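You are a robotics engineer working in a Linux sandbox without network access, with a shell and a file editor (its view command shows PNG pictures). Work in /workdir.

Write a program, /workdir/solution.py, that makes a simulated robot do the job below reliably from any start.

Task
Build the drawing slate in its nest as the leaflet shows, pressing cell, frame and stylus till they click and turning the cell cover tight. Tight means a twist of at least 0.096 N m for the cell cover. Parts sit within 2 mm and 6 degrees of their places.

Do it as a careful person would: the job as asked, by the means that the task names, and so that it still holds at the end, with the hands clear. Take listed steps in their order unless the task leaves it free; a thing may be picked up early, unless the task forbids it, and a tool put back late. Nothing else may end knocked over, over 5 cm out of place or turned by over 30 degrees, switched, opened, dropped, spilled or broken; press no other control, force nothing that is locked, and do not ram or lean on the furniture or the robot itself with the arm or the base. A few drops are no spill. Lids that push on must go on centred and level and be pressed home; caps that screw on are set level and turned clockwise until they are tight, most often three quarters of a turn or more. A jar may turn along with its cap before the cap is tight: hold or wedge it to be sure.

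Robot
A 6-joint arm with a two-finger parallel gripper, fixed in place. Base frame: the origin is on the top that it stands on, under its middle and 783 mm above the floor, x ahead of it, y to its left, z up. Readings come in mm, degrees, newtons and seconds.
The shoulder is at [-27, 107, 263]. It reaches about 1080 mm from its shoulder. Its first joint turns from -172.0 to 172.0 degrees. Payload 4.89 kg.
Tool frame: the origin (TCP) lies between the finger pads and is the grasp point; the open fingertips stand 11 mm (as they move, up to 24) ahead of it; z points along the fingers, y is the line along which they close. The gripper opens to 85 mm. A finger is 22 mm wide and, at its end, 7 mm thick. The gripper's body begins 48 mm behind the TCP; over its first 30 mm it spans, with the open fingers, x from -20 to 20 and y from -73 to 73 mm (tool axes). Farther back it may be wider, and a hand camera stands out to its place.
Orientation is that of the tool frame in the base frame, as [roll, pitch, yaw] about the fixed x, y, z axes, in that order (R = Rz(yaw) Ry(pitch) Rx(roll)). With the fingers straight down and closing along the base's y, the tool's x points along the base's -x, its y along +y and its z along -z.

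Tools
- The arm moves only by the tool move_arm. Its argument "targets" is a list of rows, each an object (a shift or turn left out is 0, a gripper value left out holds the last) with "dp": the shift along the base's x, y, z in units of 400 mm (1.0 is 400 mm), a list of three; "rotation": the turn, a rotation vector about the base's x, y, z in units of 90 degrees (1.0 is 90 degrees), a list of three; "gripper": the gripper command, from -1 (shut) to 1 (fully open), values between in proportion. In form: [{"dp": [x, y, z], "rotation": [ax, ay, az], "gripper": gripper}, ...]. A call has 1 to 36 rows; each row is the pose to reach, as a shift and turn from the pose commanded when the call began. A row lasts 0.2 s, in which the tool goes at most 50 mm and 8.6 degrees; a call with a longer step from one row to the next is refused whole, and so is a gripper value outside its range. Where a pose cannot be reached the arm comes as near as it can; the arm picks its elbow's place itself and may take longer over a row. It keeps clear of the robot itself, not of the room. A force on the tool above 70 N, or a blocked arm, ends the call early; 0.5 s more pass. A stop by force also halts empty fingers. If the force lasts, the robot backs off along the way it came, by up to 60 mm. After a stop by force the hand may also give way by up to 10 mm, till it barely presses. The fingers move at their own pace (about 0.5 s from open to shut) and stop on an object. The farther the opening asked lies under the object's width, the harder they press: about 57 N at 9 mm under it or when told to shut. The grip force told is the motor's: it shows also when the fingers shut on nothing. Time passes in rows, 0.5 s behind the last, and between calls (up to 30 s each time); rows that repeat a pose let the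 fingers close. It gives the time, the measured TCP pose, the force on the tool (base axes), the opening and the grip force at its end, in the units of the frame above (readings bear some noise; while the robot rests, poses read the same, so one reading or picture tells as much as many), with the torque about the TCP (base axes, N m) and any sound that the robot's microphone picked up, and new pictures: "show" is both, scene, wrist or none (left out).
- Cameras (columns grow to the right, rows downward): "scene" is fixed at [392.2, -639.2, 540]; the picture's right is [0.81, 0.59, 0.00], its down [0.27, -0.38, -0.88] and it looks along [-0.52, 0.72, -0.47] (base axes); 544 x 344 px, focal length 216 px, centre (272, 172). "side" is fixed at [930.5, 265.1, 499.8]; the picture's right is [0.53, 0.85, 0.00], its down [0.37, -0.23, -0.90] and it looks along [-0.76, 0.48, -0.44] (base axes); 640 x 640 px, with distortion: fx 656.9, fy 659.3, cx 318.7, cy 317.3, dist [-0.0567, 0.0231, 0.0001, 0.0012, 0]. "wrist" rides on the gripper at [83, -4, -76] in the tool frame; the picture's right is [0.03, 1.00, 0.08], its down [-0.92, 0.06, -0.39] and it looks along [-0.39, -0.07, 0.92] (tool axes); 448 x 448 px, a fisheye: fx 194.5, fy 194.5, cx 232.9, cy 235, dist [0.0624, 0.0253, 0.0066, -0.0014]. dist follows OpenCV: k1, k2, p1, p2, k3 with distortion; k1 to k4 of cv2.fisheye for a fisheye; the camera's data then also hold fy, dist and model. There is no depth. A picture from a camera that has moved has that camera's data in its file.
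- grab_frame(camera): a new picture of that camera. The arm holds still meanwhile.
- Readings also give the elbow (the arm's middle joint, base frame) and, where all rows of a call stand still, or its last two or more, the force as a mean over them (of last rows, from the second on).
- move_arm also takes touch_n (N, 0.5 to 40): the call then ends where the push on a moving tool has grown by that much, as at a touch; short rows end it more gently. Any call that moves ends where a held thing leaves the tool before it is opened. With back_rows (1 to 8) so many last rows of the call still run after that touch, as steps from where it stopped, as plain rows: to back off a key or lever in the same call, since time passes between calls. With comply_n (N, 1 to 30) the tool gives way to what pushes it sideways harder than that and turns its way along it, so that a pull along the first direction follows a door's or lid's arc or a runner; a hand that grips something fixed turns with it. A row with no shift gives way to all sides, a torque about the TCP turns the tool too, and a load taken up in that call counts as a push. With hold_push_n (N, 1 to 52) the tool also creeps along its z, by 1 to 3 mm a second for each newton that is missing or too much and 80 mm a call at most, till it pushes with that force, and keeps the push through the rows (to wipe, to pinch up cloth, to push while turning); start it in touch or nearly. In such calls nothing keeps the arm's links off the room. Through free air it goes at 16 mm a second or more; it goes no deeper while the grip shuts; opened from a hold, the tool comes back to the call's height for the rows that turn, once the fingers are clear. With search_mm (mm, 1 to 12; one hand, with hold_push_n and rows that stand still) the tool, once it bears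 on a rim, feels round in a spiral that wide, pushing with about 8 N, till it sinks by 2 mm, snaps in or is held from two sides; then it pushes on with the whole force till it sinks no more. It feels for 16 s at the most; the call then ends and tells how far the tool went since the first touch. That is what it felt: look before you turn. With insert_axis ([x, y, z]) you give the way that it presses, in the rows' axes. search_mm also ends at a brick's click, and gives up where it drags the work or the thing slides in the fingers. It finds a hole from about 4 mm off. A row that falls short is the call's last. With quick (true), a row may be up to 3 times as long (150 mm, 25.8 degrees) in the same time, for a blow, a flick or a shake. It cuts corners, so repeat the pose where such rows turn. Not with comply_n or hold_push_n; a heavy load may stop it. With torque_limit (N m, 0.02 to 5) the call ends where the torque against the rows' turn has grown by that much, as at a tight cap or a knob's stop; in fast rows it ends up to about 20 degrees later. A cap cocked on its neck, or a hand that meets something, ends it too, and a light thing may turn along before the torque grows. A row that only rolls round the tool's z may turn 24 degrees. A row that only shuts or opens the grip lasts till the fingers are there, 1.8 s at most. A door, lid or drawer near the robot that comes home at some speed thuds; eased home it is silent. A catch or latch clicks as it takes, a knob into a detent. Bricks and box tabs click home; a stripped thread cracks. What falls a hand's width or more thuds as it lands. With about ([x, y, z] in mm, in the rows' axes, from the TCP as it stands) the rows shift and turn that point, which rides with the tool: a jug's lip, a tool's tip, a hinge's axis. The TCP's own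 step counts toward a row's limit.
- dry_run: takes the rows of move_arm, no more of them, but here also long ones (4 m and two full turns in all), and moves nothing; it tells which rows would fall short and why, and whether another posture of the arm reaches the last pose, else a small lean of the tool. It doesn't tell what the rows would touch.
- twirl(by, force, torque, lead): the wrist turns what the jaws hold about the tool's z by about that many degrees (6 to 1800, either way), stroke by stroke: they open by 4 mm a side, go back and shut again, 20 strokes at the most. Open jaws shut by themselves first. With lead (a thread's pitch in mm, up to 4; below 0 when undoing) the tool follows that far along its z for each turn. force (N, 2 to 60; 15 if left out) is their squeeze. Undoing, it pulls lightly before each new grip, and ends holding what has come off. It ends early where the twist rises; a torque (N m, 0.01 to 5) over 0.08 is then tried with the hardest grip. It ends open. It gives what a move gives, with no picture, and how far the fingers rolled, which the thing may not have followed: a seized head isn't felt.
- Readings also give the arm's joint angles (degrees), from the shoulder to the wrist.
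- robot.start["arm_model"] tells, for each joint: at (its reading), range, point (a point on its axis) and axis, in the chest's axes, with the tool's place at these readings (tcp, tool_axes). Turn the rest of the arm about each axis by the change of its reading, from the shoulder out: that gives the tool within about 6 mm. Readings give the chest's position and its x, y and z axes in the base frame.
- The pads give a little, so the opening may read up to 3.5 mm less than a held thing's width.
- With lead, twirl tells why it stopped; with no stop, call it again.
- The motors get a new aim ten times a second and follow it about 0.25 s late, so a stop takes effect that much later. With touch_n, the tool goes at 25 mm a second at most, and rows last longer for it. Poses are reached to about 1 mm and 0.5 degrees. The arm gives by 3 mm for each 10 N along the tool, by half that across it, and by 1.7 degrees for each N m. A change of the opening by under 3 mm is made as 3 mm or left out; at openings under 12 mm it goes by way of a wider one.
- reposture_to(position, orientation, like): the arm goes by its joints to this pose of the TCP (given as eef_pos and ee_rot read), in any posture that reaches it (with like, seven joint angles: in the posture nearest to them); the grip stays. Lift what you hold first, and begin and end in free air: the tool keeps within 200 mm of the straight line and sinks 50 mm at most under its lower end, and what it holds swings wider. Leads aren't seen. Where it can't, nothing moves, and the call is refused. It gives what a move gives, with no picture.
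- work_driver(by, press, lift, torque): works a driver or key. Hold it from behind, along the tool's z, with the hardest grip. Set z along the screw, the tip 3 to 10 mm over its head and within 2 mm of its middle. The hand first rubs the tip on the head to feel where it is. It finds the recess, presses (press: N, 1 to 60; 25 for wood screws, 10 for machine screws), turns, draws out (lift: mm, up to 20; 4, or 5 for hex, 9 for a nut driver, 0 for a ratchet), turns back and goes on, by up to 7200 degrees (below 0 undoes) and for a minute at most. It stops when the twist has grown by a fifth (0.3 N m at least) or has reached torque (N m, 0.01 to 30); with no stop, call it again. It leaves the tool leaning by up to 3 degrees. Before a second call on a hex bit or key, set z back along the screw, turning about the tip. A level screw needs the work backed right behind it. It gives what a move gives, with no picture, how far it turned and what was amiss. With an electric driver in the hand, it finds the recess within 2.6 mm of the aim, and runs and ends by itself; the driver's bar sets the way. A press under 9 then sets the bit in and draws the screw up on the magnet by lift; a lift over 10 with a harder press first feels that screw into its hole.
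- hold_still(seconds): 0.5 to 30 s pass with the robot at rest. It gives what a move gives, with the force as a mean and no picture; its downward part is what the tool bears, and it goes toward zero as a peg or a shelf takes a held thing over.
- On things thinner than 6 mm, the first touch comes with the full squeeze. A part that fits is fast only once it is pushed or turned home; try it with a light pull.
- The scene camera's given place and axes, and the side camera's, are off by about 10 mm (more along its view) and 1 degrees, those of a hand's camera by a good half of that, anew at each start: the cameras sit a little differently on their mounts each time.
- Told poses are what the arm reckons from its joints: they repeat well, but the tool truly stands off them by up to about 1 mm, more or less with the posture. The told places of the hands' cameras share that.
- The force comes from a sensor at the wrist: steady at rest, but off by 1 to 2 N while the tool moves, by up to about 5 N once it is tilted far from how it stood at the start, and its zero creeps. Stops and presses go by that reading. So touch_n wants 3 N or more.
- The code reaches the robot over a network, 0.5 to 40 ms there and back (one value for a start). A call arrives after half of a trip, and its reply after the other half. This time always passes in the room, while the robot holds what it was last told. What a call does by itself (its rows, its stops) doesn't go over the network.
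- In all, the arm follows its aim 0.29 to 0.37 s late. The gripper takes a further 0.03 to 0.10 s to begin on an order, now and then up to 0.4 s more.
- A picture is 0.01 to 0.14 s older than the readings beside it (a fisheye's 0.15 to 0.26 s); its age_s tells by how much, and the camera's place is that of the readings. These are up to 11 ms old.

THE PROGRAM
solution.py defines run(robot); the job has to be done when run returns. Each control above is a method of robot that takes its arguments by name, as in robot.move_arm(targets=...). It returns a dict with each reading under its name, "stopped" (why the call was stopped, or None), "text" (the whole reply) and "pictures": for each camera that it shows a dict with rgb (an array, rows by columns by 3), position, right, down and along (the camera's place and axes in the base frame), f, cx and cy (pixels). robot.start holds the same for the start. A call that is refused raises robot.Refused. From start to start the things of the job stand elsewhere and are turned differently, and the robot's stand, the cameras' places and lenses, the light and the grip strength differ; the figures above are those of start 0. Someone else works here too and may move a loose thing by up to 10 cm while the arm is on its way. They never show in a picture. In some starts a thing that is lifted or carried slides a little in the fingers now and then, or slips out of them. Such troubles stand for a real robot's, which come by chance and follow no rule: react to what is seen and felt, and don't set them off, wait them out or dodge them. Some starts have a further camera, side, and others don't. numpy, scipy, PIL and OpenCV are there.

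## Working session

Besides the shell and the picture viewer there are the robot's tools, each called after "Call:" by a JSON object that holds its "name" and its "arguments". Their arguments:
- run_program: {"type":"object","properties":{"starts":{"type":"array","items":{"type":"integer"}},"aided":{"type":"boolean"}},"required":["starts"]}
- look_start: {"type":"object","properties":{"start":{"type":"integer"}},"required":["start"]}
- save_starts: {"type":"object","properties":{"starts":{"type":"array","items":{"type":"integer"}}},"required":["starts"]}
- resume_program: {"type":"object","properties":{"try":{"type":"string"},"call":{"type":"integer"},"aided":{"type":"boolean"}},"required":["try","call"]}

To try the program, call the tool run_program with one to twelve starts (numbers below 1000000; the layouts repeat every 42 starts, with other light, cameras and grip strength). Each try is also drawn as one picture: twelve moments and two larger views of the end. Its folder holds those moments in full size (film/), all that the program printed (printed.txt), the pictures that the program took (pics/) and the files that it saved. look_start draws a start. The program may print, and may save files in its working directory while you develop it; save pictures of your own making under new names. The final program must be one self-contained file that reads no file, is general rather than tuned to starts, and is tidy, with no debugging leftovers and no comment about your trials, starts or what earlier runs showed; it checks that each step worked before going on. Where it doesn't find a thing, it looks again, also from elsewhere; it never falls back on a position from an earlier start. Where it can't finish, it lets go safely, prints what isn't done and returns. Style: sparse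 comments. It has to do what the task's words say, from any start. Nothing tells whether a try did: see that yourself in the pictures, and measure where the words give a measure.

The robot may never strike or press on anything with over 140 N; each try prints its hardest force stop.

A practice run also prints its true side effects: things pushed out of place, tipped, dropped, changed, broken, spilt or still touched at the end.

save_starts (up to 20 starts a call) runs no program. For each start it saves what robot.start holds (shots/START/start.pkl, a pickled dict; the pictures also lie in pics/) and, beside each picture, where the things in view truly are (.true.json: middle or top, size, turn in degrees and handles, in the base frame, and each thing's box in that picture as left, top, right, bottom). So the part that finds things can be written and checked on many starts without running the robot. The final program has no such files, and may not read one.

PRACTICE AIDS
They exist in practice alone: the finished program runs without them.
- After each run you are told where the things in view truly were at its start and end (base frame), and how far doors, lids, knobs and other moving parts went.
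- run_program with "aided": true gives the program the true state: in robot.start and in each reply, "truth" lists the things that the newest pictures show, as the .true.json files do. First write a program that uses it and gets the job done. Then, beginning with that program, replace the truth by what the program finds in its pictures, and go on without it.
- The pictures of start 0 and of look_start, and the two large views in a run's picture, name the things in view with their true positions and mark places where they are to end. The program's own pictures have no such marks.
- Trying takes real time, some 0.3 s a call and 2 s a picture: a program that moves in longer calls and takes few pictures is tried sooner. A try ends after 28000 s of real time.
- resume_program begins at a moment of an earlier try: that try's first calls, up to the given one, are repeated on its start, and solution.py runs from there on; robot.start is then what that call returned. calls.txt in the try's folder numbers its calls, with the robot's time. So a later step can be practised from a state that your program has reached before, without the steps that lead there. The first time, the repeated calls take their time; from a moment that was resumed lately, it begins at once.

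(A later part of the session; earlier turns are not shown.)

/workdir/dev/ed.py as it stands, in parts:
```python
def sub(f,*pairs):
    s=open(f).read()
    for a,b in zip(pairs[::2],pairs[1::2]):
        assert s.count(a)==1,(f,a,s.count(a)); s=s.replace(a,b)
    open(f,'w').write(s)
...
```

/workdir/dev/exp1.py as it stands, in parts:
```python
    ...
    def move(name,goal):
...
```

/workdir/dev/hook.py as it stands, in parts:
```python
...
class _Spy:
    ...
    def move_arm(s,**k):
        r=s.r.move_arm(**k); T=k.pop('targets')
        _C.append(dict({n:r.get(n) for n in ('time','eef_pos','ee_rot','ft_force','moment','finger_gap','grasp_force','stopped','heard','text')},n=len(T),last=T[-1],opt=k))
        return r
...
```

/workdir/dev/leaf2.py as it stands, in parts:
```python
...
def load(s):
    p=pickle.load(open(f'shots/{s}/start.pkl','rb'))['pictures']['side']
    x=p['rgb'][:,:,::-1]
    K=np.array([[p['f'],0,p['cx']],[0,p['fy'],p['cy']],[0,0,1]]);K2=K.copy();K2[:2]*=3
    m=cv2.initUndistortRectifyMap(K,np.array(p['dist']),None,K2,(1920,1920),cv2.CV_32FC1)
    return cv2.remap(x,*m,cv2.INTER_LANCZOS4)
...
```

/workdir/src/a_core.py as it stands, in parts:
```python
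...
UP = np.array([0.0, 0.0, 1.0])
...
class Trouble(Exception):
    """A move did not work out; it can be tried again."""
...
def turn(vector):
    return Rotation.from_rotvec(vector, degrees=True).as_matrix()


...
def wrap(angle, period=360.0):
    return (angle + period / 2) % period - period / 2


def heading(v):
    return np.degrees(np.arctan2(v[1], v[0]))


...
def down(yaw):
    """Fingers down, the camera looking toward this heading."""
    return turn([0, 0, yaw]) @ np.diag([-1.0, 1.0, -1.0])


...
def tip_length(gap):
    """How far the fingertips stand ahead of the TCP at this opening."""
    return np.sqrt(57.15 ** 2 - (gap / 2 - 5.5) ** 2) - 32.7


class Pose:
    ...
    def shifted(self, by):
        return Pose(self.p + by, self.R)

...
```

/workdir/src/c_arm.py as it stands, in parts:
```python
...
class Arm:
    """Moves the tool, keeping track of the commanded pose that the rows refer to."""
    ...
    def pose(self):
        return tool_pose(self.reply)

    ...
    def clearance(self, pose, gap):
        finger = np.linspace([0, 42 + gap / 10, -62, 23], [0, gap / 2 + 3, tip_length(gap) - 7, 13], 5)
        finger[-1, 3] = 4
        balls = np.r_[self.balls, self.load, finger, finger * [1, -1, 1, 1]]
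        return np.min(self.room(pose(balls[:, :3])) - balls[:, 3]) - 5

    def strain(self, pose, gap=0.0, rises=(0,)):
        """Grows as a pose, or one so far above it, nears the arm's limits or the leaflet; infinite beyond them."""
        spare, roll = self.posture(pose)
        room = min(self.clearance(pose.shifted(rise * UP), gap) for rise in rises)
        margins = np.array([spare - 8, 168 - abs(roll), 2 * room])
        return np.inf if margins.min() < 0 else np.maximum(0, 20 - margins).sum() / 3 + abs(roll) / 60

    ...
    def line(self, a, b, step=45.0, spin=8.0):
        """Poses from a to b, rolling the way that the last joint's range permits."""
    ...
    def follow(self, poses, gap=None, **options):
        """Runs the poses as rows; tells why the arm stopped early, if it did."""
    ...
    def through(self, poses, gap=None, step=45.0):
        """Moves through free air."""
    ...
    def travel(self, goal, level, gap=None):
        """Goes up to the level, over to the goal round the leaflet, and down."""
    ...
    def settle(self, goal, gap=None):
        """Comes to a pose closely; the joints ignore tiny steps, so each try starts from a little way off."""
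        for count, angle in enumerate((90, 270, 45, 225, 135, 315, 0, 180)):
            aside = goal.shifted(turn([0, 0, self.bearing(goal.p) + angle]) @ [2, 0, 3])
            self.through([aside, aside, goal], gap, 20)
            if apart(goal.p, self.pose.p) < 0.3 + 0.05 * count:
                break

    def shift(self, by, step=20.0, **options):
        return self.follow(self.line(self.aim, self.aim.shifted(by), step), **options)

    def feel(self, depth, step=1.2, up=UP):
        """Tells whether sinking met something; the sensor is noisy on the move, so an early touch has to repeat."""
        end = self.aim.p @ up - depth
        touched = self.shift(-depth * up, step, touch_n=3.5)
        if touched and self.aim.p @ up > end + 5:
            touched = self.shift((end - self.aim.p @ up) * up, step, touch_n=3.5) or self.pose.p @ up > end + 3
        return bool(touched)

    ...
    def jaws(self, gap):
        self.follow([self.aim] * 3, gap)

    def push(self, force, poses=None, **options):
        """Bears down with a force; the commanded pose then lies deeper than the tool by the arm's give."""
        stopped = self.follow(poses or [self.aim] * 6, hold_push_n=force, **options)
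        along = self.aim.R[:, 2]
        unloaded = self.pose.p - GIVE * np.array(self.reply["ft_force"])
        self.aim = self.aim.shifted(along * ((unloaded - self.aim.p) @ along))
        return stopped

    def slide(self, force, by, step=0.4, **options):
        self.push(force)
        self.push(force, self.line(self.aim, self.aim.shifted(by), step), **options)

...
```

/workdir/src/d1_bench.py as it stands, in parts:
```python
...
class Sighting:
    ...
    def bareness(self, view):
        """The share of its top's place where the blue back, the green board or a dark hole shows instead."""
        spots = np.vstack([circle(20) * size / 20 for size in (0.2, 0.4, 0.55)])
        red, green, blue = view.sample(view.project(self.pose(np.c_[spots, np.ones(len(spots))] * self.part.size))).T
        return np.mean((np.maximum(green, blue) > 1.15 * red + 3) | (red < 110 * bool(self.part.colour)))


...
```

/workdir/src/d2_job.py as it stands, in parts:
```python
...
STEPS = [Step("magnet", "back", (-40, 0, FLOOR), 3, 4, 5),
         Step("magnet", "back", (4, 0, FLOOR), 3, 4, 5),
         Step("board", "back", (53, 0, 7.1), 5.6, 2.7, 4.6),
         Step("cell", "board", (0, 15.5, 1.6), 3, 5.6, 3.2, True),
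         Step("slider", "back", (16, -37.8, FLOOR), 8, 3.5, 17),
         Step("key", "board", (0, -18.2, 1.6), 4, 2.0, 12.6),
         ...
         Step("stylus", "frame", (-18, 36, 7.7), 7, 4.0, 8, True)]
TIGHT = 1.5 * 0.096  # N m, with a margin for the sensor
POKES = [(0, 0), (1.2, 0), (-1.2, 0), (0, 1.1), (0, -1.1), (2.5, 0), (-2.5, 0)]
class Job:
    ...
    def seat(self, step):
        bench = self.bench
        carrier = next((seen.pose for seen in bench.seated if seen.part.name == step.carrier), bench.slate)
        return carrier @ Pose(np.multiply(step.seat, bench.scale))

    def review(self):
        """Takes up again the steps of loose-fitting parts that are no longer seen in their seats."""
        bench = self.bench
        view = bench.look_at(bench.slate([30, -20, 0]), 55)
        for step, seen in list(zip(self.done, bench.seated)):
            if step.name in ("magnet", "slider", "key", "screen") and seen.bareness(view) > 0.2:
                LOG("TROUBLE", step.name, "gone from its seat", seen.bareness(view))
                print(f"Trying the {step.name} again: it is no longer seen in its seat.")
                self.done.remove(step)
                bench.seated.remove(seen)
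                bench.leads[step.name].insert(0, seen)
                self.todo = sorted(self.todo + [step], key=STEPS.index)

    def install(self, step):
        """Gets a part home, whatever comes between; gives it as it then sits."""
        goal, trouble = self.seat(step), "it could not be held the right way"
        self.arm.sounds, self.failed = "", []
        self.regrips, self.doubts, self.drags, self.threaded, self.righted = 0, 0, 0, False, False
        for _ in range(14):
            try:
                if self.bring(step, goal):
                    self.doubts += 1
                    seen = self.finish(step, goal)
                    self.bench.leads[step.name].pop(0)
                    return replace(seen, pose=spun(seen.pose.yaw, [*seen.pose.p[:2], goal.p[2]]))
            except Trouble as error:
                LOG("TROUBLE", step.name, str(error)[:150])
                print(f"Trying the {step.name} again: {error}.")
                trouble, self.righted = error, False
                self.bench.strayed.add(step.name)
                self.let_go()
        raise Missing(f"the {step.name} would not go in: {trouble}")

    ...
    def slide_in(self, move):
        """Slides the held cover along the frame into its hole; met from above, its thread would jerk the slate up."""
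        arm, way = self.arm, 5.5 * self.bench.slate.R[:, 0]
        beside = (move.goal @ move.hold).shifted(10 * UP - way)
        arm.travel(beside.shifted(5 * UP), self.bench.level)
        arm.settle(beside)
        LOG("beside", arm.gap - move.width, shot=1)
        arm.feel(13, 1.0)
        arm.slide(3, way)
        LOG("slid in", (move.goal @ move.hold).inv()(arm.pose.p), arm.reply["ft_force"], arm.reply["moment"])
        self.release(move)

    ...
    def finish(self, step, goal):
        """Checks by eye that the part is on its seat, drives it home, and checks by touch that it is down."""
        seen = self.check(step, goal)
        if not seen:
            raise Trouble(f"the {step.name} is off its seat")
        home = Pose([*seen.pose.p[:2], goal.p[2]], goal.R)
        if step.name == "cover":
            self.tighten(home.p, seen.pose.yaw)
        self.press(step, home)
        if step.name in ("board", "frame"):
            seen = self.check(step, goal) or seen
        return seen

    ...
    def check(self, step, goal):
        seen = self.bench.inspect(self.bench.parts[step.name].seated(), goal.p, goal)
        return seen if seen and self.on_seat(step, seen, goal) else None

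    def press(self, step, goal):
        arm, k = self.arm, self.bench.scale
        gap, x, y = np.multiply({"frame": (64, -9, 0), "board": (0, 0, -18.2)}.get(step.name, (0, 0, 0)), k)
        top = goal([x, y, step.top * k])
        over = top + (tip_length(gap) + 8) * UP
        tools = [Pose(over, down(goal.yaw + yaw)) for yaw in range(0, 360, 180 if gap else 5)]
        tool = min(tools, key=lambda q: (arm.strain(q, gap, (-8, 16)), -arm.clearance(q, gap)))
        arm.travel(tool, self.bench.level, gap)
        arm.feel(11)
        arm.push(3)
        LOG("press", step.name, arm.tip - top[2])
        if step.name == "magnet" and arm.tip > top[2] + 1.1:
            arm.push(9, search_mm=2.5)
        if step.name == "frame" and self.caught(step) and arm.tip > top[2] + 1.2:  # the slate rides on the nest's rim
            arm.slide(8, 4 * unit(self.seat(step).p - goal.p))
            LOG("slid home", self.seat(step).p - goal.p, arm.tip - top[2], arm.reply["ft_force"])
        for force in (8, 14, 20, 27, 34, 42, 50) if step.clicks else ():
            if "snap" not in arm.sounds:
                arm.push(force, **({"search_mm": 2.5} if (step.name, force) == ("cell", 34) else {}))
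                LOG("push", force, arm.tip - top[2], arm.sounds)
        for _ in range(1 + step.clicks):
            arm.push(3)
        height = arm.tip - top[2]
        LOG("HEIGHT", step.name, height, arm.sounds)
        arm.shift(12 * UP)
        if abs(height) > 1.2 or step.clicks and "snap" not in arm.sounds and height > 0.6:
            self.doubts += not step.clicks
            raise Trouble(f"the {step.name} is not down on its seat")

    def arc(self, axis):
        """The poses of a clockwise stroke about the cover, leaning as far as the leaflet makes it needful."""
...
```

```bash
cd /workdir && cat runs/085_start8405/printed.txt | cut -c1-190; cat > solution.py <<'EOF'
import numpy as np
def run(robot):
    def show(tag,r): print(tag,*[r.get(k) for k in ('eef_pos','ft_force','moment','finger_gap','heard')],(r['stopped'] or '')[:60])
    def T(): print('   ',[(t['name'][-3:],*t['centre'],t['tilt'],t['yaw']) for t in robot.grab_frame(camera='wrist')['truth'] if t['name'] in('cell cover','erase key')])
    def mv(ps,**k): return robot.move_arm(targets=[{'dp':list(np.array(p,float)/400)} for p in ps],**k)
    a=np.radians(-41); d=np.array([np.cos(a),np.sin(a),0])
    g=(robot.start['finger_gap']+5)/42.5-1
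    show('open',robot.move_arm(targets=[{'gripper':g}]*3)); T()
    show('up',mv([(0,0,z) for z in (4,8,12,16,16,16)])); T()
EOF
```

```text
start [34.6, 792.5, 56.7] [0.7, 0.3, -0.1] [-0.04, 0.07, 0.02] 28.5 None 
    [('e key', [68.0, 789.0, 23.0], 0, -20.0), ('frame', [45.0, 738.0, 24.0], 0, 84.0), ('cover', [34.0, 793.0, 39.0], 0, 10.0)]
touch [33.8, 787.0, 48.7] [0.1, 0.7, 1.1] [-0.11, -0.04, 0.02] 28.5 None stopped in row 12: the force on the tool
push [33.8, 787.0, 48.7] [0.1, 0.1, 3.2] [-0.07, -0.04, 0.02] 28.5 None 
    [('e key', [68.0, 789.0, 23.0], 0, -20.0), ('frame', [45.0, 738.0, 24.0], 0, 84.0), ('cover', [34.0, 787.0, 31.0], 0, 10.0)]
off 5 [33.9, 787.0, 48.7] [0.2, 0.4, 3.0] [-0.1, -0.04, 0.02] 28.5 None 
    [('e key', [68.0, 789.0, 23.0], 0, -20.0), ('frame', [45.0, 738.0, 24.0], 0, 84.0), ('cover', [34.0, 787.0, 31.0], 0, 10.0)]
off 4 [34.3, 788.0, 48.3] [0.5, -0.8, 3.7] [-0.14, -0.04, 0.0] 28.5 None 
    [('e key', [68.0, 789.0, 23.0], 0, -20.0), ('frame', [45.0, 738.0, 24.0], 0, 84.0), ('cover', [34.0, 788.0, 31.0], 0, 9.0)]
off 3 [34.1, 789.4, 48.3] [0.5, 0.2, 3.2] [-0.07, 0.0, 0.01] 28.5 None 
    [('e key', [68.0, 789.0, 23.0], 0, -20.0), ('frame', [45.0, 738.0, 24.0], 0, 84.0), ('cover', [34.0, 790.0, 31.0], 0, 10.0)]
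off 2 [34.5, 791.3, 48.0] [-0.4, 4.4, 2.5] [-0.16, -0.02, 0.0] 28.8 None 
    [('e key', [68.0, 787.0, 23.0], 0, -20.0), ('frame', [45.0, 737.0, 24.0], 0, 84.0), ('cover', [35.0, 792.0, 30.0], 0, 11.0)]
off 1 [34.3, 791.1, 47.9] [0.3, 0.0, 3.2] [0.01, 0.0, 0.01] 28.8 None 
    [('e key', [68.0, 787.0, 23.0], 0, -20.0), ('frame', [45.0, 737.0, 24.0], 0, 84.0), ('cover', [35.0, 791.0, 30.0], 0, 11.0)]
off 0 [34.5, 792.1, 48.1] [0.8, -1.8, 3.6] [0.05, 0.06, 0.01] 28.8 None 
    [('e key', [68.0, 788.0, 23.0], 0, -20.0), ('frame', [45.0, 738.0, 24.0], 0, 84.0), ('cover', [35.0, 793.0, 30.0], 0, 11.0)]
open [34.4, 792.2, 47.6] [0.2, 0.0, 1.7] [0.01, 0.12, 0.01] 33.5 None 
    [('e key', [69.0, 788.0, 23.0], 0, -20.0), ('frame', [45.0, 737.0, 24.0], 0, 84.0), ('cover', [35.0, 792.0, 30.0], 0, 11.0)]
    [('e key', [69.0, 788.0, 23.0], 0, -20.0), ('frame', [45.0, 737.0, 24.0], 0, 84.0), ('cover', [35.0, 792.0, 30.0], 0, 11.0)]
```

Call:
{"name": "resume_program", "arguments": {"try": "089_start8434", "call": 367, "aided": true}}

```text
start 8434: the program ran to its end; ended at 673 s after 4 calls; force stops 0; side effects: none; picture: runs/092_start8434/film.png
truly, at the start (base frame, mm): round magnet middle [517.0, -534.0, 10.0], turned -46.0 degrees; round magnet middle [584.0, -596.0, 10.0], turned 137.0 degrees; slate circuit board middle [430.0, -347.0, 10.0], turned 138.0 degrees; erase key middle [675.0, -543.0, 0.0], turned -175.0 degrees; lock slider middle [520.0, -560.0, 9.0], turned 175.0 degrees; screen panel middle [345.0, -274.0, 10.0], turned 155.0 degrees; coin cell middle [658.0, -655.0, 9.0], turned 142.0 degrees; slate frame middle [426.0, -134.0, 7.0], turned -116.0 degrees; cell cover middle [542.0, -473.0, 1.0], turned -172.0 degrees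; stylus middle [609.0, -231.0, -2.0], turned 150.0 degrees; slate parts board middle [404.0, -278.0, 3.0], turned -42.0 degrees
truly, at the end (base frame, mm): erase key middle [691.0, -484.0, 17.0], turned 137.0 degrees; lock slider middle [651.0, -475.0, 13.0], turned 139.0 degrees; screen panel middle [650.0, -424.0, 13.0], turned 139.0 degrees; slate frame middle [663.0, -436.0, 18.0], turned -41.0 degrees; cell cover middle [711.0, -457.0, 24.0], turned 156.0 degrees; stylus middle [609.0, -231.0, -2.0], turned 150.0 degrees; slate back middle [663.0, -436.0, 8.0], turned -41.0 degrees; small parts board middle [605.0, -612.0, 1.0], turned -41.0 degrees; slate leaflet middle [926.0, -636.0, 126.0], turned -42.0 degrees; front shell middle [950.0, -264.0, 4.0], turned -48.0 degrees; toy handle number three middle [982.0, -294.0, 0.0], turned 134.0 degrees; battery middle [705.0, -112.0, 4.0], turned 143.0 degrees; toy handle number two middle [712.0, -103.0, 0.0], turned 143.0 degrees; slate parts board middle [404.0, -278.0, 3.0], turned -42.0 degrees; front shell middle [676.0, -78.0, 4.0], turned -39.0 degrees
open [709.6, -454.6, 41.2] [0.0, 0.0, 0.8] [0.01, -0.01, 0.02] 32.8 None 
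    [('key', 691.0, -484.0, 17.0, 0, 137.0), ('ver', 711.0, -457.0, 24.0, 14, 156.0)]
up [709.5, -454.6, 57.2] [0.3, -0.4, 0.1] [0.08, 0.05, -0.01] 32.8 None 
    [('key', 691.0, -484.0, 17.0, 0, 137.0), ('ver', 711.0, -457.0, 24.0, 14, 156.0)]
```

```bash
cd /workdir && sed -n 1,110p src/a_core.py | grep -n -E "^def |^class |    def " | tr '\n' ';' ; cat > dev/exp_loop.py <<'EOF'

def run(robot):
    import pickle
    robot.start=dict(robot.start,pictures=robot.grab_frame(camera='wrist')['pictures'],arm_model=MODEL)
    arm=Arm(robot); a=np.radians(YAW); ex=np.array([np.cos(a),np.sin(a),0]); ey=np.cross(UP,ex)
    def T():
        d={t['name']:t for t in robot.grab_frame(camera='wrist')['truth']}
        return [np.array([*d[n]['centre'],d[n]['tilt'],d[n]['yaw']]) if n in d else np.zeros(5) for n in ('cell cover','slate frame','erase key','lock slider')]
    home=arm.pose.shifted(5.5*ex); T0=T()
    arm.shift(8*UP)
    for way,force in PLAN:
        d=5.5*(np.cos(np.radians(way))*ex+np.sin(np.radians(way))*ey)
        b=T()
        arm.settle(home.shifted(d+5*UP)); arm.feel(8,1.0); arm.slide(force,-d); f=arm.reply['ft_force']
        c=T()
        for tries in range(3):
            arm.push(2,arm.line(arm.aim,Pose(arm.aim.p,turn([0,0,UNDO])@arm.aim.R)))
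            arm.shift(5*UP,1); e=T()
            if e[1][2]<=T0[1][2] and e[1][3]==0: break
            arm.feel(8,1.0)
        print(way,force,'key',(c[2]-b[2]).round(),'slider',(c[3]-b[3]).round()[2:],'cover',c[0][2:4],'undo',tries,(e[2]-c[2])[4],flush=True)
        if e[1][2]>T0[1][2] or e[1][3] or abs(e[2][2]-T0[2][2])>1: print('stop',e); break
        arm.through([home.shifted(10*UP)])
EOF
cat > dev/mkloop.sh <<'EOF'
cd /workdir; cat src/a_core.py src/c_arm.py | grep -v 'LOG(' > solution.py
python - <<E >> solution.py
import pickle,json,numpy as np
m=pickle.load(open('shots/34/start.pkl','rb'))['arm_model']
print('MODEL=',json.dumps(m,default=lambda x:np.asarray(x).tolist()))
print("MODEL['tcp']=np.array(MODEL['tcp']);np.set_printoptions(suppress=True)")
E
echo "$1" >> solution.py; cat ${2:-dev/exp_loop.py} >> solution.py; python -c "import solution"
EOF
sh dev/mkloop.sh "YAW=-41;UNDO=20;PLAN=[(0,3),(180,3),(90,3),(0,3),(180,3),(90,3)]"
```

```text
16:class Trouble(Exception):;20:class Missing(Exception):;26:def turn(vector):;30:def turn_of(matrix):;34:def unit(v):;38:def apart(a, b):;42:def wrap(angle, period=360.0):;46:def heading(v):;50:def swing(a, b):;56:def down(yaw):;61:def corners(xs, ys, zs):;65:def tip_length(gap):;70:class Pose:;71:    def __init__(self, p=(0, 0, 0), R=np.eye(3)):;74:    def __matmul__(self, other):;77:    def __call__(self, points):;80:    def inv(self):;83:    def shifted(self, by):;87:    def yaw(self):;91:    def tilt(self):;95:def spun(yaw, p=(0, 0, 0)):;99:def tool_pose(reply):;105:class View:;108:    def __init__(self, picture, tool, gap, mount, balance=1.0):;Traceback (most recent call last):
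  File "<string>", line 1, in <module>
    import solution
  File "/workdir/solution.py", line 414, in <module>
    MODEL= {"at": [-80.27, 20.14, 0.0, 95.03, 115.18, 89.99, -80.29], "range": [[-170.0, 170.0], [-95.0, 112.0], [0.0, 0.0], [2.0, 164.0], [-66.0, 273.0], [-170.0, 170.0], [-175.0, 175.0]], "point": [[60.0, 0.0, 0.0], [196.0, 23.3, 0.0], [196.0, 23.3, 0.0], [91.6, -143.1, 399.0], [151.6, -492.7, 232.3], [276.7, -471.3, 232.3], [293.7, -569.8, 132.3]], "axis": [[0.0, 0.0, 1.0], [0.9856, 0.169, 0.0], [0.0, 0.0, 0.0], [0.9856, 0.169, 0.0], [-0.9856, -0.169, 0.0], [-0.169, 0.9856, -0.0001], [0.0001, -0.0001, -1.0]], "slides": [false, false, false, false, false, false, false], "tcp": [293.7, -569.8, -9.7], "tool_axes": [[-1.0, -0.0003, -0.0001], [-0.0003, 1.0, -0.0001], [0.0001, -0.0001, -1.0]]}
                                                                                                                                                                                                                                                                                                                                                                                                                                                                                                                                                 ^^^^^
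NameError: name 'false' is not defined. Did you mean: 'False'?
```

Call:
{"name": "resume_program", "arguments": {"try": "089_start8434", "call": 367, "aided": true}}

```text
start 8434: the program crashed; ended at 670 s after 0 calls; force stops 0; side effects: slate frame is still touched; slate lid is still touched; picture: runs/093_start8434/film.png
truly, at the start (base frame, mm): round magnet middle [517.0, -534.0, 10.0], turned -46.0 degrees; round magnet middle [584.0, -596.0, 10.0], turned 137.0 degrees; slate circuit board middle [430.0, -347.0, 10.0], turned 138.0 degrees; erase key middle [675.0, -543.0, 0.0], turned -175.0 degrees; lock slider middle [520.0, -560.0, 9.0], turned 175.0 degrees; screen panel middle [345.0, -274.0, 10.0], turned 155.0 degrees; coin cell middle [658.0, -655.0, 9.0], turned 142.0 degrees; slate frame middle [426.0, -134.0, 7.0], turned -116.0 degrees; cell cover middle [542.0, -473.0, 1.0], turned -172.0 degrees; stylus middle [609.0, -231.0, -2.0], turned 150.0 degrees; slate parts board middle [404.0, -278.0, 3.0], turned -42.0 degrees
truly, at the end (base frame, mm): erase key middle [692.0, -484.0, 17.0], turned 137.0 degrees; lock slider middle [651.0, -475.0, 13.0], turned 139.0 degrees; screen panel middle [650.0, -424.0, 13.0], turned 140.0 degrees; slate frame middle [663.0, -436.0, 18.0], turned -41.0 degrees; cell cover middle [709.0, -455.0, 25.0], turned 155.0 degrees; stylus middle [609.0, -231.0, -2.0], turned 150.0 degrees; slate back middle [663.0, -436.0, 8.0], turned -41.0 degrees; small parts board middle [605.0, -612.0, 1.0], turned -41.0 degrees; slate leaflet middle [926.0, -636.0, 126.0], turned -42.0 degrees; front shell middle [950.0, -264.0, 4.0], turned -48.0 degrees; toy handle number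 three middle [982.0, -294.0, 0.0], turned 134.0 degrees; battery middle [705.0, -112.0, 4.0], turned 143.0 degrees; toy handle number two middle [712.0, -103.0, 0.0], turned 143.0 degrees; slate parts board middle [404.0, -278.0, 3.0], turned -42.0 degrees; front shell middle [676.0, -78.0, 4.0], turned -39.0 degrees
Traceback (most recent call last):
  File "solution.py", line 414, in <module>
    MODEL= {"at": [-80.27, 20.14, 0.0, 95.03, 115.18, 89.99, -80.29], "range": [[-170.0, 170.0], [-95.0, 112.0], [0.0, 0.0], [2.0, 164.0], [-66.0, 273.0], [-170.0, 170.0], [-175.0, 175.0]], "point": [[60.0, 0.0, 0.0], [196.0, 23.3, 0.0], [196.0, 23.3, 0.0], [91.6, -143.1, 399.0], [151.6, -492.7, 232.3], [276.7, -471.3, 232.3], [293.7, -569.8, 132.3]], "axis": [[0.0, 0.0, 1.0], [0.9856, 0.169, 0.0], [0.0, 0.0, 0.0], [0.9856, 0.169, 0.0], [-0.9856, -0.169, 0.0], [-0.169, 0.9856, -0.0001], [0.0001, -0.0001, -1.0]], "slides": [false, false, false, false, false, false, false], "tcp": [293.7, -569.8, -9.7], "tool_axes": [[-1.0, -0.0003, -0.0001], [-0.0003, 1.0, -0.0001], [0.0001, -0.0001, -1.0]]}
                                                                                                                                                                                                                                                                                                                                                                                                                                                                                                                                                 ^^^^^
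NameError: name 'false' is not defined. Did you mean: 'False'?
```

```bash
cd /workdir && sed -i "s/print('MODEL=',/m.pop('slides');print('MODEL=',/" dev/mkloop.sh && sh dev/mkloop.sh "YAW=-41;UNDO=20;PLAN=[(0,3),(180,3),(90,3),(0,3),(180,3),(90,3)]" 2>&1 | cut -c1-200 && echo ok
```

```text
ok
```

Call:
{"name": "resume_program", "arguments": {"try": "089_start8434", "call": 367, "aided": true}}

```text
start 8434: the program ran to its end; ended at 721 s after 38 calls; force stops 0; side effects: slate lid is still touched; picture: runs/094_start8434/film.png
truly, at the start (base frame, mm): round magnet middle [517.0, -534.0, 10.0], turned -46.0 degrees; round magnet middle [584.0, -596.0, 10.0], turned 137.0 degrees; slate circuit board middle [430.0, -347.0, 10.0], turned 138.0 degrees; erase key middle [675.0, -543.0, 0.0], turned -175.0 degrees; lock slider middle [520.0, -560.0, 9.0], turned 175.0 degrees; screen panel middle [345.0, -274.0, 10.0], turned 155.0 degrees; coin cell middle [658.0, -655.0, 9.0], turned 142.0 degrees; slate frame middle [426.0, -134.0, 7.0], turned -116.0 degrees; cell cover middle [542.0, -473.0, 1.0], turned -172.0 degrees; stylus middle [609.0, -231.0, -2.0], turned 150.0 degrees; slate parts board middle [404.0, -278.0, 3.0], turned -42.0 degrees
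truly, at the end (base frame, mm): erase key middle [704.0, -483.0, 24.0], turned 89.0 degrees; lock slider middle [652.0, -474.0, 13.0], turned 140.0 degrees; screen panel middle [651.0, -425.0, 13.0], turned 140.0 degrees; coin cell middle [715.0, -459.0, 12.0], turned 170.0 degrees; slate frame middle [664.0, -436.0, 18.0], turned -41.0 degrees; cell cover middle [714.0, -458.0, 31.0], turned 176.0 degrees; stylus middle [609.0, -231.0, -2.0], turned 150.0 degrees; slate back middle [664.0, -436.0, 8.0], turned -41.0 degrees; small parts board middle [605.0, -612.0, 1.0], turned -41.0 degrees; slate leaflet middle [926.0, -636.0, 126.0], turned -42.0 degrees; front shell middle [950.0, -264.0, 4.0], turned -48.0 degrees; toy handle number three middle [982.0, -294.0, 0.0], turned 134.0 degrees; battery middle [705.0, -112.0, 4.0], turned 143.0 degrees; toy handle number two middle [712.0, -103.0, 0.0], turned 143.0 degrees; slate parts board middle [404.0, -278.0, 3.0], turned -42.0 degrees; front shell middle [676.0, -78.0, 4.0], turned -39.0 degrees
0 3 key [0. 0. 0. 0. 1.] slider [0. 0. 1.] cover [25.  2.] undo 0 0.0
180 3 key [  1.   0.   0.   0. -62.] slider [0. 0. 1.] cover [26.  2.] undo 0 0.0
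90 3 key [11.  3.  7.  0. 13.] slider [ 0.  0. -1.] cover [26.  0.] undo 0 0.0
stop [array([ 714., -458.,   31.,    1.,  176.]), array([ 664., -436.,   18.,    0.,  -41.]), array([ 704., -483.,   24.,    0.,   89.]), array([ 652., -474.,   13.,    0.,  140.])]
```

```bash
cd /workdir; sh dev/mkloop.sh "YAW=-41;UNDO=20;PLAN=[(0,3),(-45,3),(-90,3)]*8" 2>&1 | cut -c1-200 && echo ok
```

```text
ok
```

Call:
{"name": "resume_program", "arguments": {"try": "089_start8434", "call": 367, "aided": true}}

```text
start 8434: the program ran to its end; ended at 1105 s after 304 calls; force stops 0; side effects: slate lid is still touched; picture: runs/095_start8434/film.png
truly, at the start (base frame, mm): round magnet middle [517.0, -534.0, 10.0], turned -46.0 degrees; round magnet middle [584.0, -596.0, 10.0], turned 137.0 degrees; slate circuit board middle [430.0, -347.0, 10.0], turned 138.0 degrees; erase key middle [675.0, -543.0, 0.0], turned -175.0 degrees; lock slider middle [520.0, -560.0, 9.0], turned 175.0 degrees; screen panel middle [345.0, -274.0, 10.0], turned 155.0 degrees; coin cell middle [658.0, -655.0, 9.0], turned 142.0 degrees; slate frame middle [426.0, -134.0, 7.0], turned -116.0 degrees; cell cover middle [542.0, -473.0, 1.0], turned -172.0 degrees; stylus middle [609.0, -231.0, -2.0], turned 150.0 degrees; slate parts board middle [404.0, -278.0, 3.0], turned -42.0 degrees
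truly, at the end (base frame, mm): erase key middle [691.0, -483.0, 17.0], turned 86.0 degrees; lock slider middle [651.0, -475.0, 13.0], turned 140.0 degrees; screen panel middle [650.0, -425.0, 13.0], turned 139.0 degrees; coin cell middle [714.0, -459.0, 12.0], turned 169.0 degrees; slate frame middle [664.0, -436.0, 18.0], turned -40.0 degrees; cell cover middle [714.0, -456.0, 37.0], turned 152.0 degrees; stylus middle [609.0, -231.0, -2.0], turned 150.0 degrees; slate back middle [664.0, -436.0, 8.0], turned -40.0 degrees; small parts board middle [605.0, -612.0, 1.0], turned -41.0 degrees; slate leaflet middle [926.0, -636.0, 126.0], turned -42.0 degrees; front shell middle [950.0, -264.0, 4.0], turned -48.0 degrees; toy handle number three middle [982.0, -294.0, 0.0], turned 134.0 degrees; battery middle [705.0, -112.0, 4.0], turned 143.0 degrees; toy handle number two middle [712.0, -103.0, 0.0], turned 143.0 degrees; slate parts board middle [404.0, -278.0, 3.0], turned -42.0 degrees; front shell middle [676.0, -78.0, 4.0], turned -39.0 degrees
0 3 key [ 0.  1.  0.  0. -3.] slider [0. 0. 0.] cover [25.  2.] undo 0 0.0
-45 3 key [  1.  -1.   0.   0. -27.] slider [0. 0. 1.] cover [26.  2.] undo 0 0.0
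-90 3 key [  0.   1.   0.   0. -21.] slider [0. 0. 0.] cover [26.  1.] undo 0 0.0
0 3 key [0. 1. 0. 0. 0.] slider [0. 0. 0.] cover [26.  1.] undo 0 0.0
-45 3 key [0. 2. 0. 0. 0.] slider [0. 0. 0.] cover [26.  1.] undo 0 0.0
-90 3 key [1. 0. 0. 0. 0.] slider [0. 0. 0.] cover [26.  1.] undo 0 0.0
0 3 key [-1.  1.  0.  0.  0.] slider [0. 0. 0.] cover [26.  0.] undo 0 0.0
-45 3 key [-1.  0.  0.  0.  0.] slider [0. 0. 0.] cover [26.  1.] undo 0 0.0
-90 3 key [1. 1. 0. 0. 0.] slider [0. 0. 0.] cover [26.  1.] undo 0 0.0
0 3 key [0. 1. 0. 0. 0.] slider [0. 0. 0.] cover [26.  1.] undo 0 0.0
-45 3 key [0. 1. 0. 0. 0.] slider [0. 0. 0.] cover [26.  1.] undo 0 0.0
-90 3 key [0. 0. 0. 0. 0.] slider [0. 0. 0.] cover [26.  1.] undo 0 0.0
0 3 key [-1.  0.  0.  0.  0.] slider [0. 0. 0.] cover [26.  1.] undo 0 0.0
-45 3 key [0. 0. 0. 0. 0.] slider [0. 0. 1.] cover [26.  1.] undo 0 0.0
-90 3 key [0. 0. 0. 0. 0.] slider [0. 0. 0.] cover [26.  0.] undo 0 0.0
0 3 key [-1.  0.  0.  0.  0.] slider [0. 0. 0.] cover [26.  1.] undo 0 0.0
-45 3 key [-1.  0.  0.  0.  0.] slider [0. 0. 0.] cover [26.  1.] undo 0 0.0
-90 3 key [0. 1. 0. 0. 0.] slider [0. 0. 0.] cover [26.  1.] undo 0 0.0
0 3 key [-1.  1.  0.  0.  0.] slider [0. 0. 0.] cover [26.  1.] undo 0 0.0
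-45 3 key [0. 1. 0. 0. 0.] slider [0. 0. 0.] cover [26.  1.] undo 0 0.0
-90 3 key [0. 0. 0. 0. 0.] slider [0. 0. 0.] cover [26.  0.] undo 0 0.0
0 3 key [-1.  0.  0.  0.  0.] slider [0. 0. 0.] cover [26.  1.] undo 0 0.0
-45 3 key [0. 1. 0. 0. 0.] slider [0. 0. 0.] cover [26.  1.] undo 0 0.0
-90 3 key [0. 0. 0. 0. 0.] slider [0. 0. 0.] cover [26.  1.] undo 0 0.0
```

```bash
cd /workdir && python - <<'EOF'
s=open('dev/exp_loop.py').read()
s=s.replace("""        c=T()
""","""        c=T(); arm.jaws(33); o=T(); arm.through([Pose([*arm.aim.p[:2],home.p[2]+3],home.R)]); arm.settle(home.shifted(HIGH*UP)); arm.jaws(24)
""")
s=s.replace("""print(way,force,'key',(c[2]-b[2]).round(),'slider',(c[3]-b[3]).round()[2:],'cover',c[0][2:4],'undo',tries,(e[2]-c[2])[4],flush=True)""",
"""print(f'{way}/{force}: {wrap((c[2]-b[2])[4]):.0f} z{c[0][2]:.0f}>{o[0][2]:.0f}',end='; ',flush=True)""")
open('dev/exp_loop.py','w').write(s)
EOF
sh dev/mkloop.sh "YAW=-41;UNDO=20;HIGH=-0.2;PLAN=[(0,3),(180,3),(-60,3)]*14" 2>&1 | cut -c1-200 && echo ok
```

```text
ok
```

Call:
{"name": "resume_program", "arguments": {"try": "089_start8434", "call": 367, "aided": true}}

```text
start 8434: the program ran to its end; ended at 745 s after 56 calls; force stops 0; side effects: slate lid is still touched; picture: runs/096_start8434/film.png
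truly, at the start (base frame, mm): round magnet middle [517.0, -534.0, 10.0], turned -46.0 degrees; round magnet middle [584.0, -596.0, 10.0], turned 137.0 degrees; slate circuit board middle [430.0, -347.0, 10.0], turned 138.0 degrees; erase key middle [675.0, -543.0, 0.0], turned -175.0 degrees; lock slider middle [520.0, -560.0, 9.0], turned 175.0 degrees; screen panel middle [345.0, -274.0, 10.0], turned 155.0 degrees; coin cell middle [658.0, -655.0, 9.0], turned 142.0 degrees; slate frame middle [426.0, -134.0, 7.0], turned -116.0 degrees; cell cover middle [542.0, -473.0, 1.0], turned -172.0 degrees; stylus middle [609.0, -231.0, -2.0], turned 150.0 degrees; slate parts board middle [404.0, -278.0, 3.0], turned -42.0 degrees
truly, at the end (base frame, mm): slate circuit board middle [704.0, -470.0, 11.0], turned -40.0 degrees; erase key middle [730.0, -567.0, 3.0], turned 135.0 degrees; lock slider middle [651.0, -475.0, 16.0], turned 140.0 degrees; screen panel middle [650.0, -425.0, 13.0], turned 140.0 degrees; slate frame middle [663.0, -436.0, 18.0], turned -40.0 degrees; cell cover middle [713.0, -458.0, 28.0], turned 100.0 degrees; stylus middle [609.0, -231.0, -2.0], turned 150.0 degrees; slate back middle [663.0, -436.0, 8.0], turned -40.0 degrees; small parts board middle [605.0, -612.0, 1.0], turned -41.0 degrees; slate leaflet middle [926.0, -636.0, 126.0], turned -42.0 degrees; battery middle [974.0, -302.0, 4.0], turned 134.0 degrees; front shell middle [950.0, -264.0, 4.0], turned -48.0 degrees; toy handle number three middle [982.0, -294.0, 0.0], turned 134.0 degrees; battery middle [705.0, -112.0, 4.0], turned 143.0 degrees; toy handle number two middle [712.0, -103.0, 0.0], turned 143.0 degrees; slate parts board middle [404.0, -278.0, 3.0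], turned -42.0 degrees
0/3: -3 z25>24; 180/3: 0 z25>24; stop [array([ 713., -458.,   28.,    1.,  100.]), array([ 663., -436.,   18.,    0.,  -40.]), array([ 730., -567.,    3.,    0.,  135.]), array([ 651., -475.,   16.,   27.,  140.])]
```

```bash
cd /workdir && python - <<'EOF'
s=open('dev/exp_loop.py').read()
s=s.replace("""            arm.push(2,arm.line(arm.aim,Pose(arm.aim.p,turn([0,0,UNDO])@arm.aim.R)))
            arm.shift(5*UP,1); e=T()
""","""            arm.follow(arm.line(arm.aim,Pose(arm.aim.p+0.5*UP,turn([0,0,UNDO])@arm.aim.R)))
            arm.follow(arm.line(arm.aim,Pose(arm.aim.p+9*UP,turn([0,0,15])@arm.aim.R),1.5)); e=T()
""")
open('dev/exp_loop.py','w').write(s)
EOF
sh dev/mkloop.sh "YAW=-41;UNDO=30;HIGH=-0.2;PLAN=[(0,3),(180,3),(-60,3)]*14" 2>&1 | cut -c1-200 && echo ok
```

```text
ok
```

Call:
{"name": "resume_program", "arguments": {"try": "089_start8434", "call": 367, "aided": true}}

```text
start 8434: the program ran to its end; ended at 705 s after 27 calls; force stops 0; side effects: slate lid is still touched; picture: runs/097_start8434/film.png
truly, at the start (base frame, mm): round magnet middle [517.0, -534.0, 10.0], turned -46.0 degrees; round magnet middle [584.0, -596.0, 10.0], turned 137.0 degrees; slate circuit board middle [430.0, -347.0, 10.0], turned 138.0 degrees; erase key middle [675.0, -543.0, 0.0], turned -175.0 degrees; lock slider middle [520.0, -560.0, 9.0], turned 175.0 degrees; screen panel middle [345.0, -274.0, 10.0], turned 155.0 degrees; coin cell middle [658.0, -655.0, 9.0], turned 142.0 degrees; slate frame middle [426.0, -134.0, 7.0], turned -116.0 degrees; cell cover middle [542.0, -473.0, 1.0], turned -172.0 degrees; stylus middle [609.0, -231.0, -2.0], turned 150.0 degrees; slate parts board middle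 [404.0, -278.0, 3.0], turned -42.0 degrees
truly, at the end (base frame, mm): erase key middle [691.0, -485.0, 17.0], turned 136.0 degrees; lock slider middle [651.0, -476.0, 13.0], turned 139.0 degrees; screen panel middle [650.0, -426.0, 14.0], turned 139.0 degrees; slate frame middle [663.0, -437.0, 19.0], turned -41.0 degrees; cell cover middle [713.0, -459.0, 26.0], turned 159.0 degrees; stylus middle [609.0, -231.0, -2.0], turned 150.0 degrees; slate back middle [663.0, -436.0, 9.0], turned -41.0 degrees; small parts board middle [605.0, -612.0, 1.0], turned -41.0 degrees; slate leaflet middle [926.0, -636.0, 126.0], turned -42.0 degrees; front shell middle [950.0, -264.0, 4.0], turned -48.0 degrees; toy handle number three middle [982.0, -294.0, 0.0], turned 134.0 degrees; battery middle [705.0, -112.0, 4.0], turned 143.0 degrees; toy handle number two middle [712.0, -103.0, 0.0], turned 143.0 degrees; slate parts board middle [404.0, -278.0, 3.0], turned -42.0 degrees; front shell middle [676.0, -78.0, 4.0], turned -39.0 degrees
0/3: -3 z25>24; stop [array([ 713., -461.,   32.,    7.,  159.]), array([ 664., -438.,   26.,    7.,  -40.]), array([ 692., -485.,   21.,    7.,  136.]), array([ 652., -476.,   16.,    7.,  140.])]
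```

```bash
cd /workdir; cat dev/geo.py | head -30; cat dev/hop.py; cat dev/ed.py; sed -n 52,103p src/a_core.py
```

```text
import sys; sys.path.insert(0,'/workdir/dev')
from lib import *
class NS(dict):
    __getattr__=dict.__getitem__
_ob=oblong
def rect(l,w,l0,w0,r=0): return _ob(l0,w0,r)*[l/l0,w/w0]
def circ(d,d0): return circle(d0)*d/d0
def prism(o,z0,z1,full=False,**k):
    s=loft(o,(0,2),sharp=True,**{'tone':(1,1,1),**k}); s=s.only(lambda x,y,z:(z>1.9)|full); e=s.edges.copy(); e[:,0,2]=z0+e[:,0,2]/2*(z1-z0)
    sol=[(n,np.where(n[:,2]>.9,z1,np.where(n[:,2]<-.9,-z0,d))) for n,d in s.solids]
    return Shape(e,s.traits,sol)
def pfit(views,model,P,reaches=(4,3,2,1.5),inside=None):
    names=list(P); x0=np.array([P[n][0] for n in names],float)
    b=lambda x: model(NS(zip(names,x0+x)))
    x,q=fit(views,b,[P[n][1] for n in names],inside,reaches)
    r=NS(zip(names,x0+x)); print(' '.join(f'{n}={r[n]:.2f}' for n in names if P[n][1]),'q',q.round(2))
    return r,b(x)
def over(v,shape,P,size,n=500,up=None,r=.8):
    z=Zoom(v,P,size,n,up); seen,o=shape.shown(v.pose.p)
    return z.dots(shape.edges[seen&o,0],(0,0,255),r).dots(shape.edges[seen&~o,0],(0,255,255),r).im
def backmodel(p):
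    k=1.005
    s=prism(rect(p.L,p.W,150,92,7),0,p.H,solid=False,tone=(-.3,0,1))
    s+=prism(rect(p.L-2*p.t,p.W-2*p.t,146,88,5),p.fl,p.H,hole=True)
    for x in (p.m1,p.m2):
        s+=(prism(circ(p.od,23),p.fl,p.rh,solid=False)+prism(circ(p.id,20),p.fl,p.rh,hole=True)).at([x,p.my,0])
    for x in (p.r1,p.r2): s+=prism(rect(p.rw,56,2,56),p.fl,p.ribh).at([x,0,0])
    for sx in (-1,1):
        for sy in (-1,1):
            s+=prism(rect(9,p.bt,9,2),p.fl,p.bh).at([p.sx+sx*(p.bx-4),sy*(p.by+p.bt/2),0])
import glob,pickle,re,sys,numpy as np
row=[]
for f in sorted(glob.glob(f'runs/{sys.argv[1]}*/log.txt')):
    r=f.split('/')[1]
    if int(r[:3])<33: continue
    T=open(f).read().splitlines(); name=None; D=None
    for l in T:
        w=l.split()
        if len(w)>3 and w[2]=='inspect': name=w[3]
        if len(w)>3 and w[2]=='choose': yaw=w[-1]
        if len(w)>3 and w[2]=='poke' and name=='cover':
            D=D or pickle.load(open(f[:-3]+'pkl','rb')); L=D['L']; i=int(w[1][1:])
            def g(i,n,step):
                for j in range(i,i+4*step,step):
                    for t in (L[j]['truth'] or []) if 0<=j<len(L) else []:
                        if t['name']==n: return t
            a,b=g(i,'erase key',-1),g(i+1,'erase key',1); c,d=g(i,'cell cover',-1),g(i+1,'cell cover',1)
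            if a and b: row.append('%s y%d key%d cov%d'%(r.replace('_start','/')[1:],float(yaw),(b['yaw']-a['yaw']+180)%360-180,(d['yaw']-c['yaw']+180)%360-180))
print('; '.join(row))
def sub(f,*pairs):
    s=open(f).read()
    for a,b in zip(pairs[::2],pairs[1::2]):
        assert s.count(a)==1,(f,a,s.count(a)); s=s.replace(a,b)
    open(f,'w').write(s)
def between(f,a,b,new):
    s=open(f).read(); assert s.count(a)==1,(a,s.count(a)); i=s.index(a); j=s.index(b,i+1) if b else len(s)
    open(f,'w').write(s[:i]+new+s[j:])
    axis = np.cross(a, b)
    return unit(axis) * np.degrees(np.arctan2(norm(axis), np.dot(a, b)))


def down(yaw):
    """Fingers down, the camera looking toward this heading."""
    return turn([0, 0, yaw]) @ np.diag([-1.0, 1.0, -1.0])


def corners(xs, ys, zs):
    return np.array(list(itertools.product(xs, ys, zs)), float)


def tip_length(gap):
    """How far the fingertips stand ahead of the TCP at this opening."""
    return np.sqrt(57.15 ** 2 - (gap / 2 - 5.5) ** 2) - 32.7


class Pose:
    def __init__(self, p=(0, 0, 0), R=np.eye(3)):
        self.p, self.R = np.array(p, float), np.array(R, float)

    def __matmul__(self, other):
        return Pose(self(other.p), self.R @ other.R)

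    def __call__(self, points):
        return np.asarray(points, float) @ self.R.T + self.p

    def inv(self):
        return Pose(-self.R.T @ self.p, self.R.T)

    def shifted(self, by):
        return Pose(self.p + by, self.R)

    @property
    def yaw(self):
        return heading(self.R[:, 0])

    @property
    def tilt(self):
        return np.degrees(np.arccos(np.clip(self.R[2, 2], -1, 1)))


def spun(yaw, p=(0, 0, 0)):
    return Pose(p, turn([0, 0, yaw]))


def tool_pose(reply):
    return Pose(reply["eef_pos"], Rotation.from_euler("xyz", reply["ee_rot"], degrees=True).as_matrix())


# ---------------------------------------------------------------- hand camera
```

```bash
cd /workdir && cat > dev/e.py <<'EOF'
from ed import *
f='src/d2_job.py'
sub(f,'''        """Takes up again the steps of loose-fitting parts that are no longer seen in their seats."""
        bench = self.bench
''','''        """Takes up again the steps of loose-fitting parts that are no longer in their seats."""
        bench, closed = self.bench, not self.todo
''',
'''            if step.name in ("magnet", "slider", "key", "screen") and seen.bareness(view) > 0.2:
''','''            gone = step.name in ("magnet", "slider", "key", "screen") and seen.bareness(view) > 0.2
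            if closed and (step.name == "slider" or step.name == "key" and not gone):
                gone = not self.square(step)
            if gone:
''',
'again: it is no longer seen in its seat.','again: it is no longer in its seat.',
'''    def install(self, step):
''','''    def square(self, step):
        """Tells whether the slider or the key is down in the closed slate, pinching it upright if it is cocked."""
        arm, home, frame_seat = self.arm, self.seat(step), self.seat(FRAME)
        for way in (90, 0, 90, 0):
            height = self.press(step, home)
            if height < 1.2:
                return height > -1.2
            print(f"Straightening the {step.name}: it stands too high.")
            frame = self.check(FRAME, frame_seat)
            hole = (frame.pose @ frame_seat.inv() if frame else Pose())(home.p)
            over = [*hole[:2], frame_seat.p[2] + FRAME.top + tip_length(26) + 14]
            yaws = [grip.yaw + flip for grip in self.bench.parts[step.name].grips for flip in (0, 180)]
            tools = {yaw: Pose(over, down(home.yaw + yaw)) for yaw in yaws}
            yaw = min(yaws, key=lambda yaw: abs(wrap(yaw - way, 180)) + arm.strain(tools[yaw], 26, (-14, 10)))
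            arm.travel(tools[yaw], self.bench.level, 26)
            arm.settle(arm.aim)
            arm.feel(17, 1.5)
            arm.push(3)
            arm.push(3, gap=10)
            LOG("pinched", yaw, arm.gap, arm.tip - frame_seat.p[2] - FRAME.top)
            arm.jaws(22)
            arm.shift(14 * UP, 5)
        return False

    def install(self, step):
''',
'''TIGHT = 1.5''','''FRAME = STEPS[7]
TIGHT = 1.5''',
'''        """Slides the held cover along the frame into its hole; met from above, its thread would jerk the slate up."""
        arm, way = self.arm, 5.5 * self.bench.slate.R[:, 0]
        beside = (move.goal @ move.hold).shifted(10 * UP - way)
''','''        """Slides the held cover into its hole from the frame's end, where the thread's tug rocks the key least."""
        arm, tool = self.arm, move.goal @ move.hold
        sides = turn(np.outer(self.bench.slate.yaw - np.arange(0, 136, 45), UP)) @ [5.5, 0, 0]
        side = next((side for side in sides if arm.clearance(tool.shifted(side), move.width) > -2), sides[-1])
        beside = tool.shifted(10 * UP + side)
''',
'arm.slide(3, way)','arm.slide(3, -side)',
'LOG("beside", arm.gap - move.width, shot=1)','LOG("beside", wrap(heading(side) - self.bench.slate.yaw), arm.clearance(tool.shifted(side), move.width), arm.gap - move.width, shot=1)',
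'''        self.press(step, home)
        if step.name in ("board", "frame"):''','''        height = self.press(step, home)
        if abs(height) > 1.2 or step.clicks and "snap" not in self.arm.sounds and height > 0.6:
            self.doubts += not step.clicks
            raise Trouble(f"the {step.name} is not down on its seat")
        if step.name in ("board", "frame"):''',
'''    def press(self, step, goal):
''','''    def press(self, step, goal):
        """Bears on a part, ever harder if it has to click; gives how far it then stands above its seat."""
''',
'''        if abs(height) > 1.2 or step.clicks and "snap" not in arm.sounds and height > 0.6:
            self.doubts += not step.clicks
            raise Trouble(f"the {step.name} is not down on its seat")

    def arc''','''        return height

    def arc''')
EOF
(cd /workdir && PYTHONPATH=dev python dev/e.py) && grep -n -A14 "def fake" dev/geo.py; grep -o '"name": "slate back".\{0,200\}' shots/34/pics/*.true.json shots/34/*.true.json 2>/dev/null | head -2; python - <<'EOF'
import json,glob
for f in glob.glob('/workdir/shots/34/**/*.true.json',recursive=True):
    d=json.load(open(f)); d=d if isinstance(d,list) else d.get('things',d)
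    print([t for t in d if t['name'] in('slate back','slate leaflet')][:2]); break
EOF
```

```text
36:def fake(s):
37-    p,R,k,cp,cR=pickle.load(open('/workdir/dev/leaf.pkl','rb'))[s]; S=Pose(p,R); tl=(Pose(cp,cR)@Pose(R=turn([-28,0,0]))).inv()
38-    class Rb: start=pickle.load(open(f'/workdir/shots/{s}/start.pkl','rb'))
39-    arm=Arm(Rb); arm.room=lambda p: box_distance(tl(p) - [230, 2, 160], [230, 5, 165]); arm.corner=S.inv()(cp)
40-    return arm,S,k
41-def replay(run,t):
42-    """offline Job as it was at the find nearest to time t"""
43-    V,S,k=runlog(run); d=pickle.load(open(f'/workdir/runs/{run}/log.pkl','rb')); B=min(d['B'],key=lambda b:abs(b['t']-t)); s=int(run.split('start')[1])%42
44-    class Rb: start=pickle.load(open(f'/workdir/shots/{s}/start.pkl','rb'))
45-    job=Job(Rb); job.blocked=[]; b=job.bench=Bench.__new__(Bench); b.arm=job.arm; b.slate=S; b.scale=k; b.parts=make_parts(k); b.posts=B['posts']; b.to_leaflet=Pose(*B['leaf'])
46-    job.arm.room=lambda p: box_distance(b.to_leaflet(p) - [230, 2, 160], [230, 5, 165]); job.arm.exits=b.exits
47-    def un(x):
48-        part=b.parts[x['name']]
49-        if x['body'] is not None: part=[p for p in part.postures()[1:] if np.allclose(p.body.R,x['body'])][0]
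50-        return Sighting(part,Pose(x['p'],x['R']),x['views'] and [V[min(i,len(V)-1)] for i in x['views']])
[]
```

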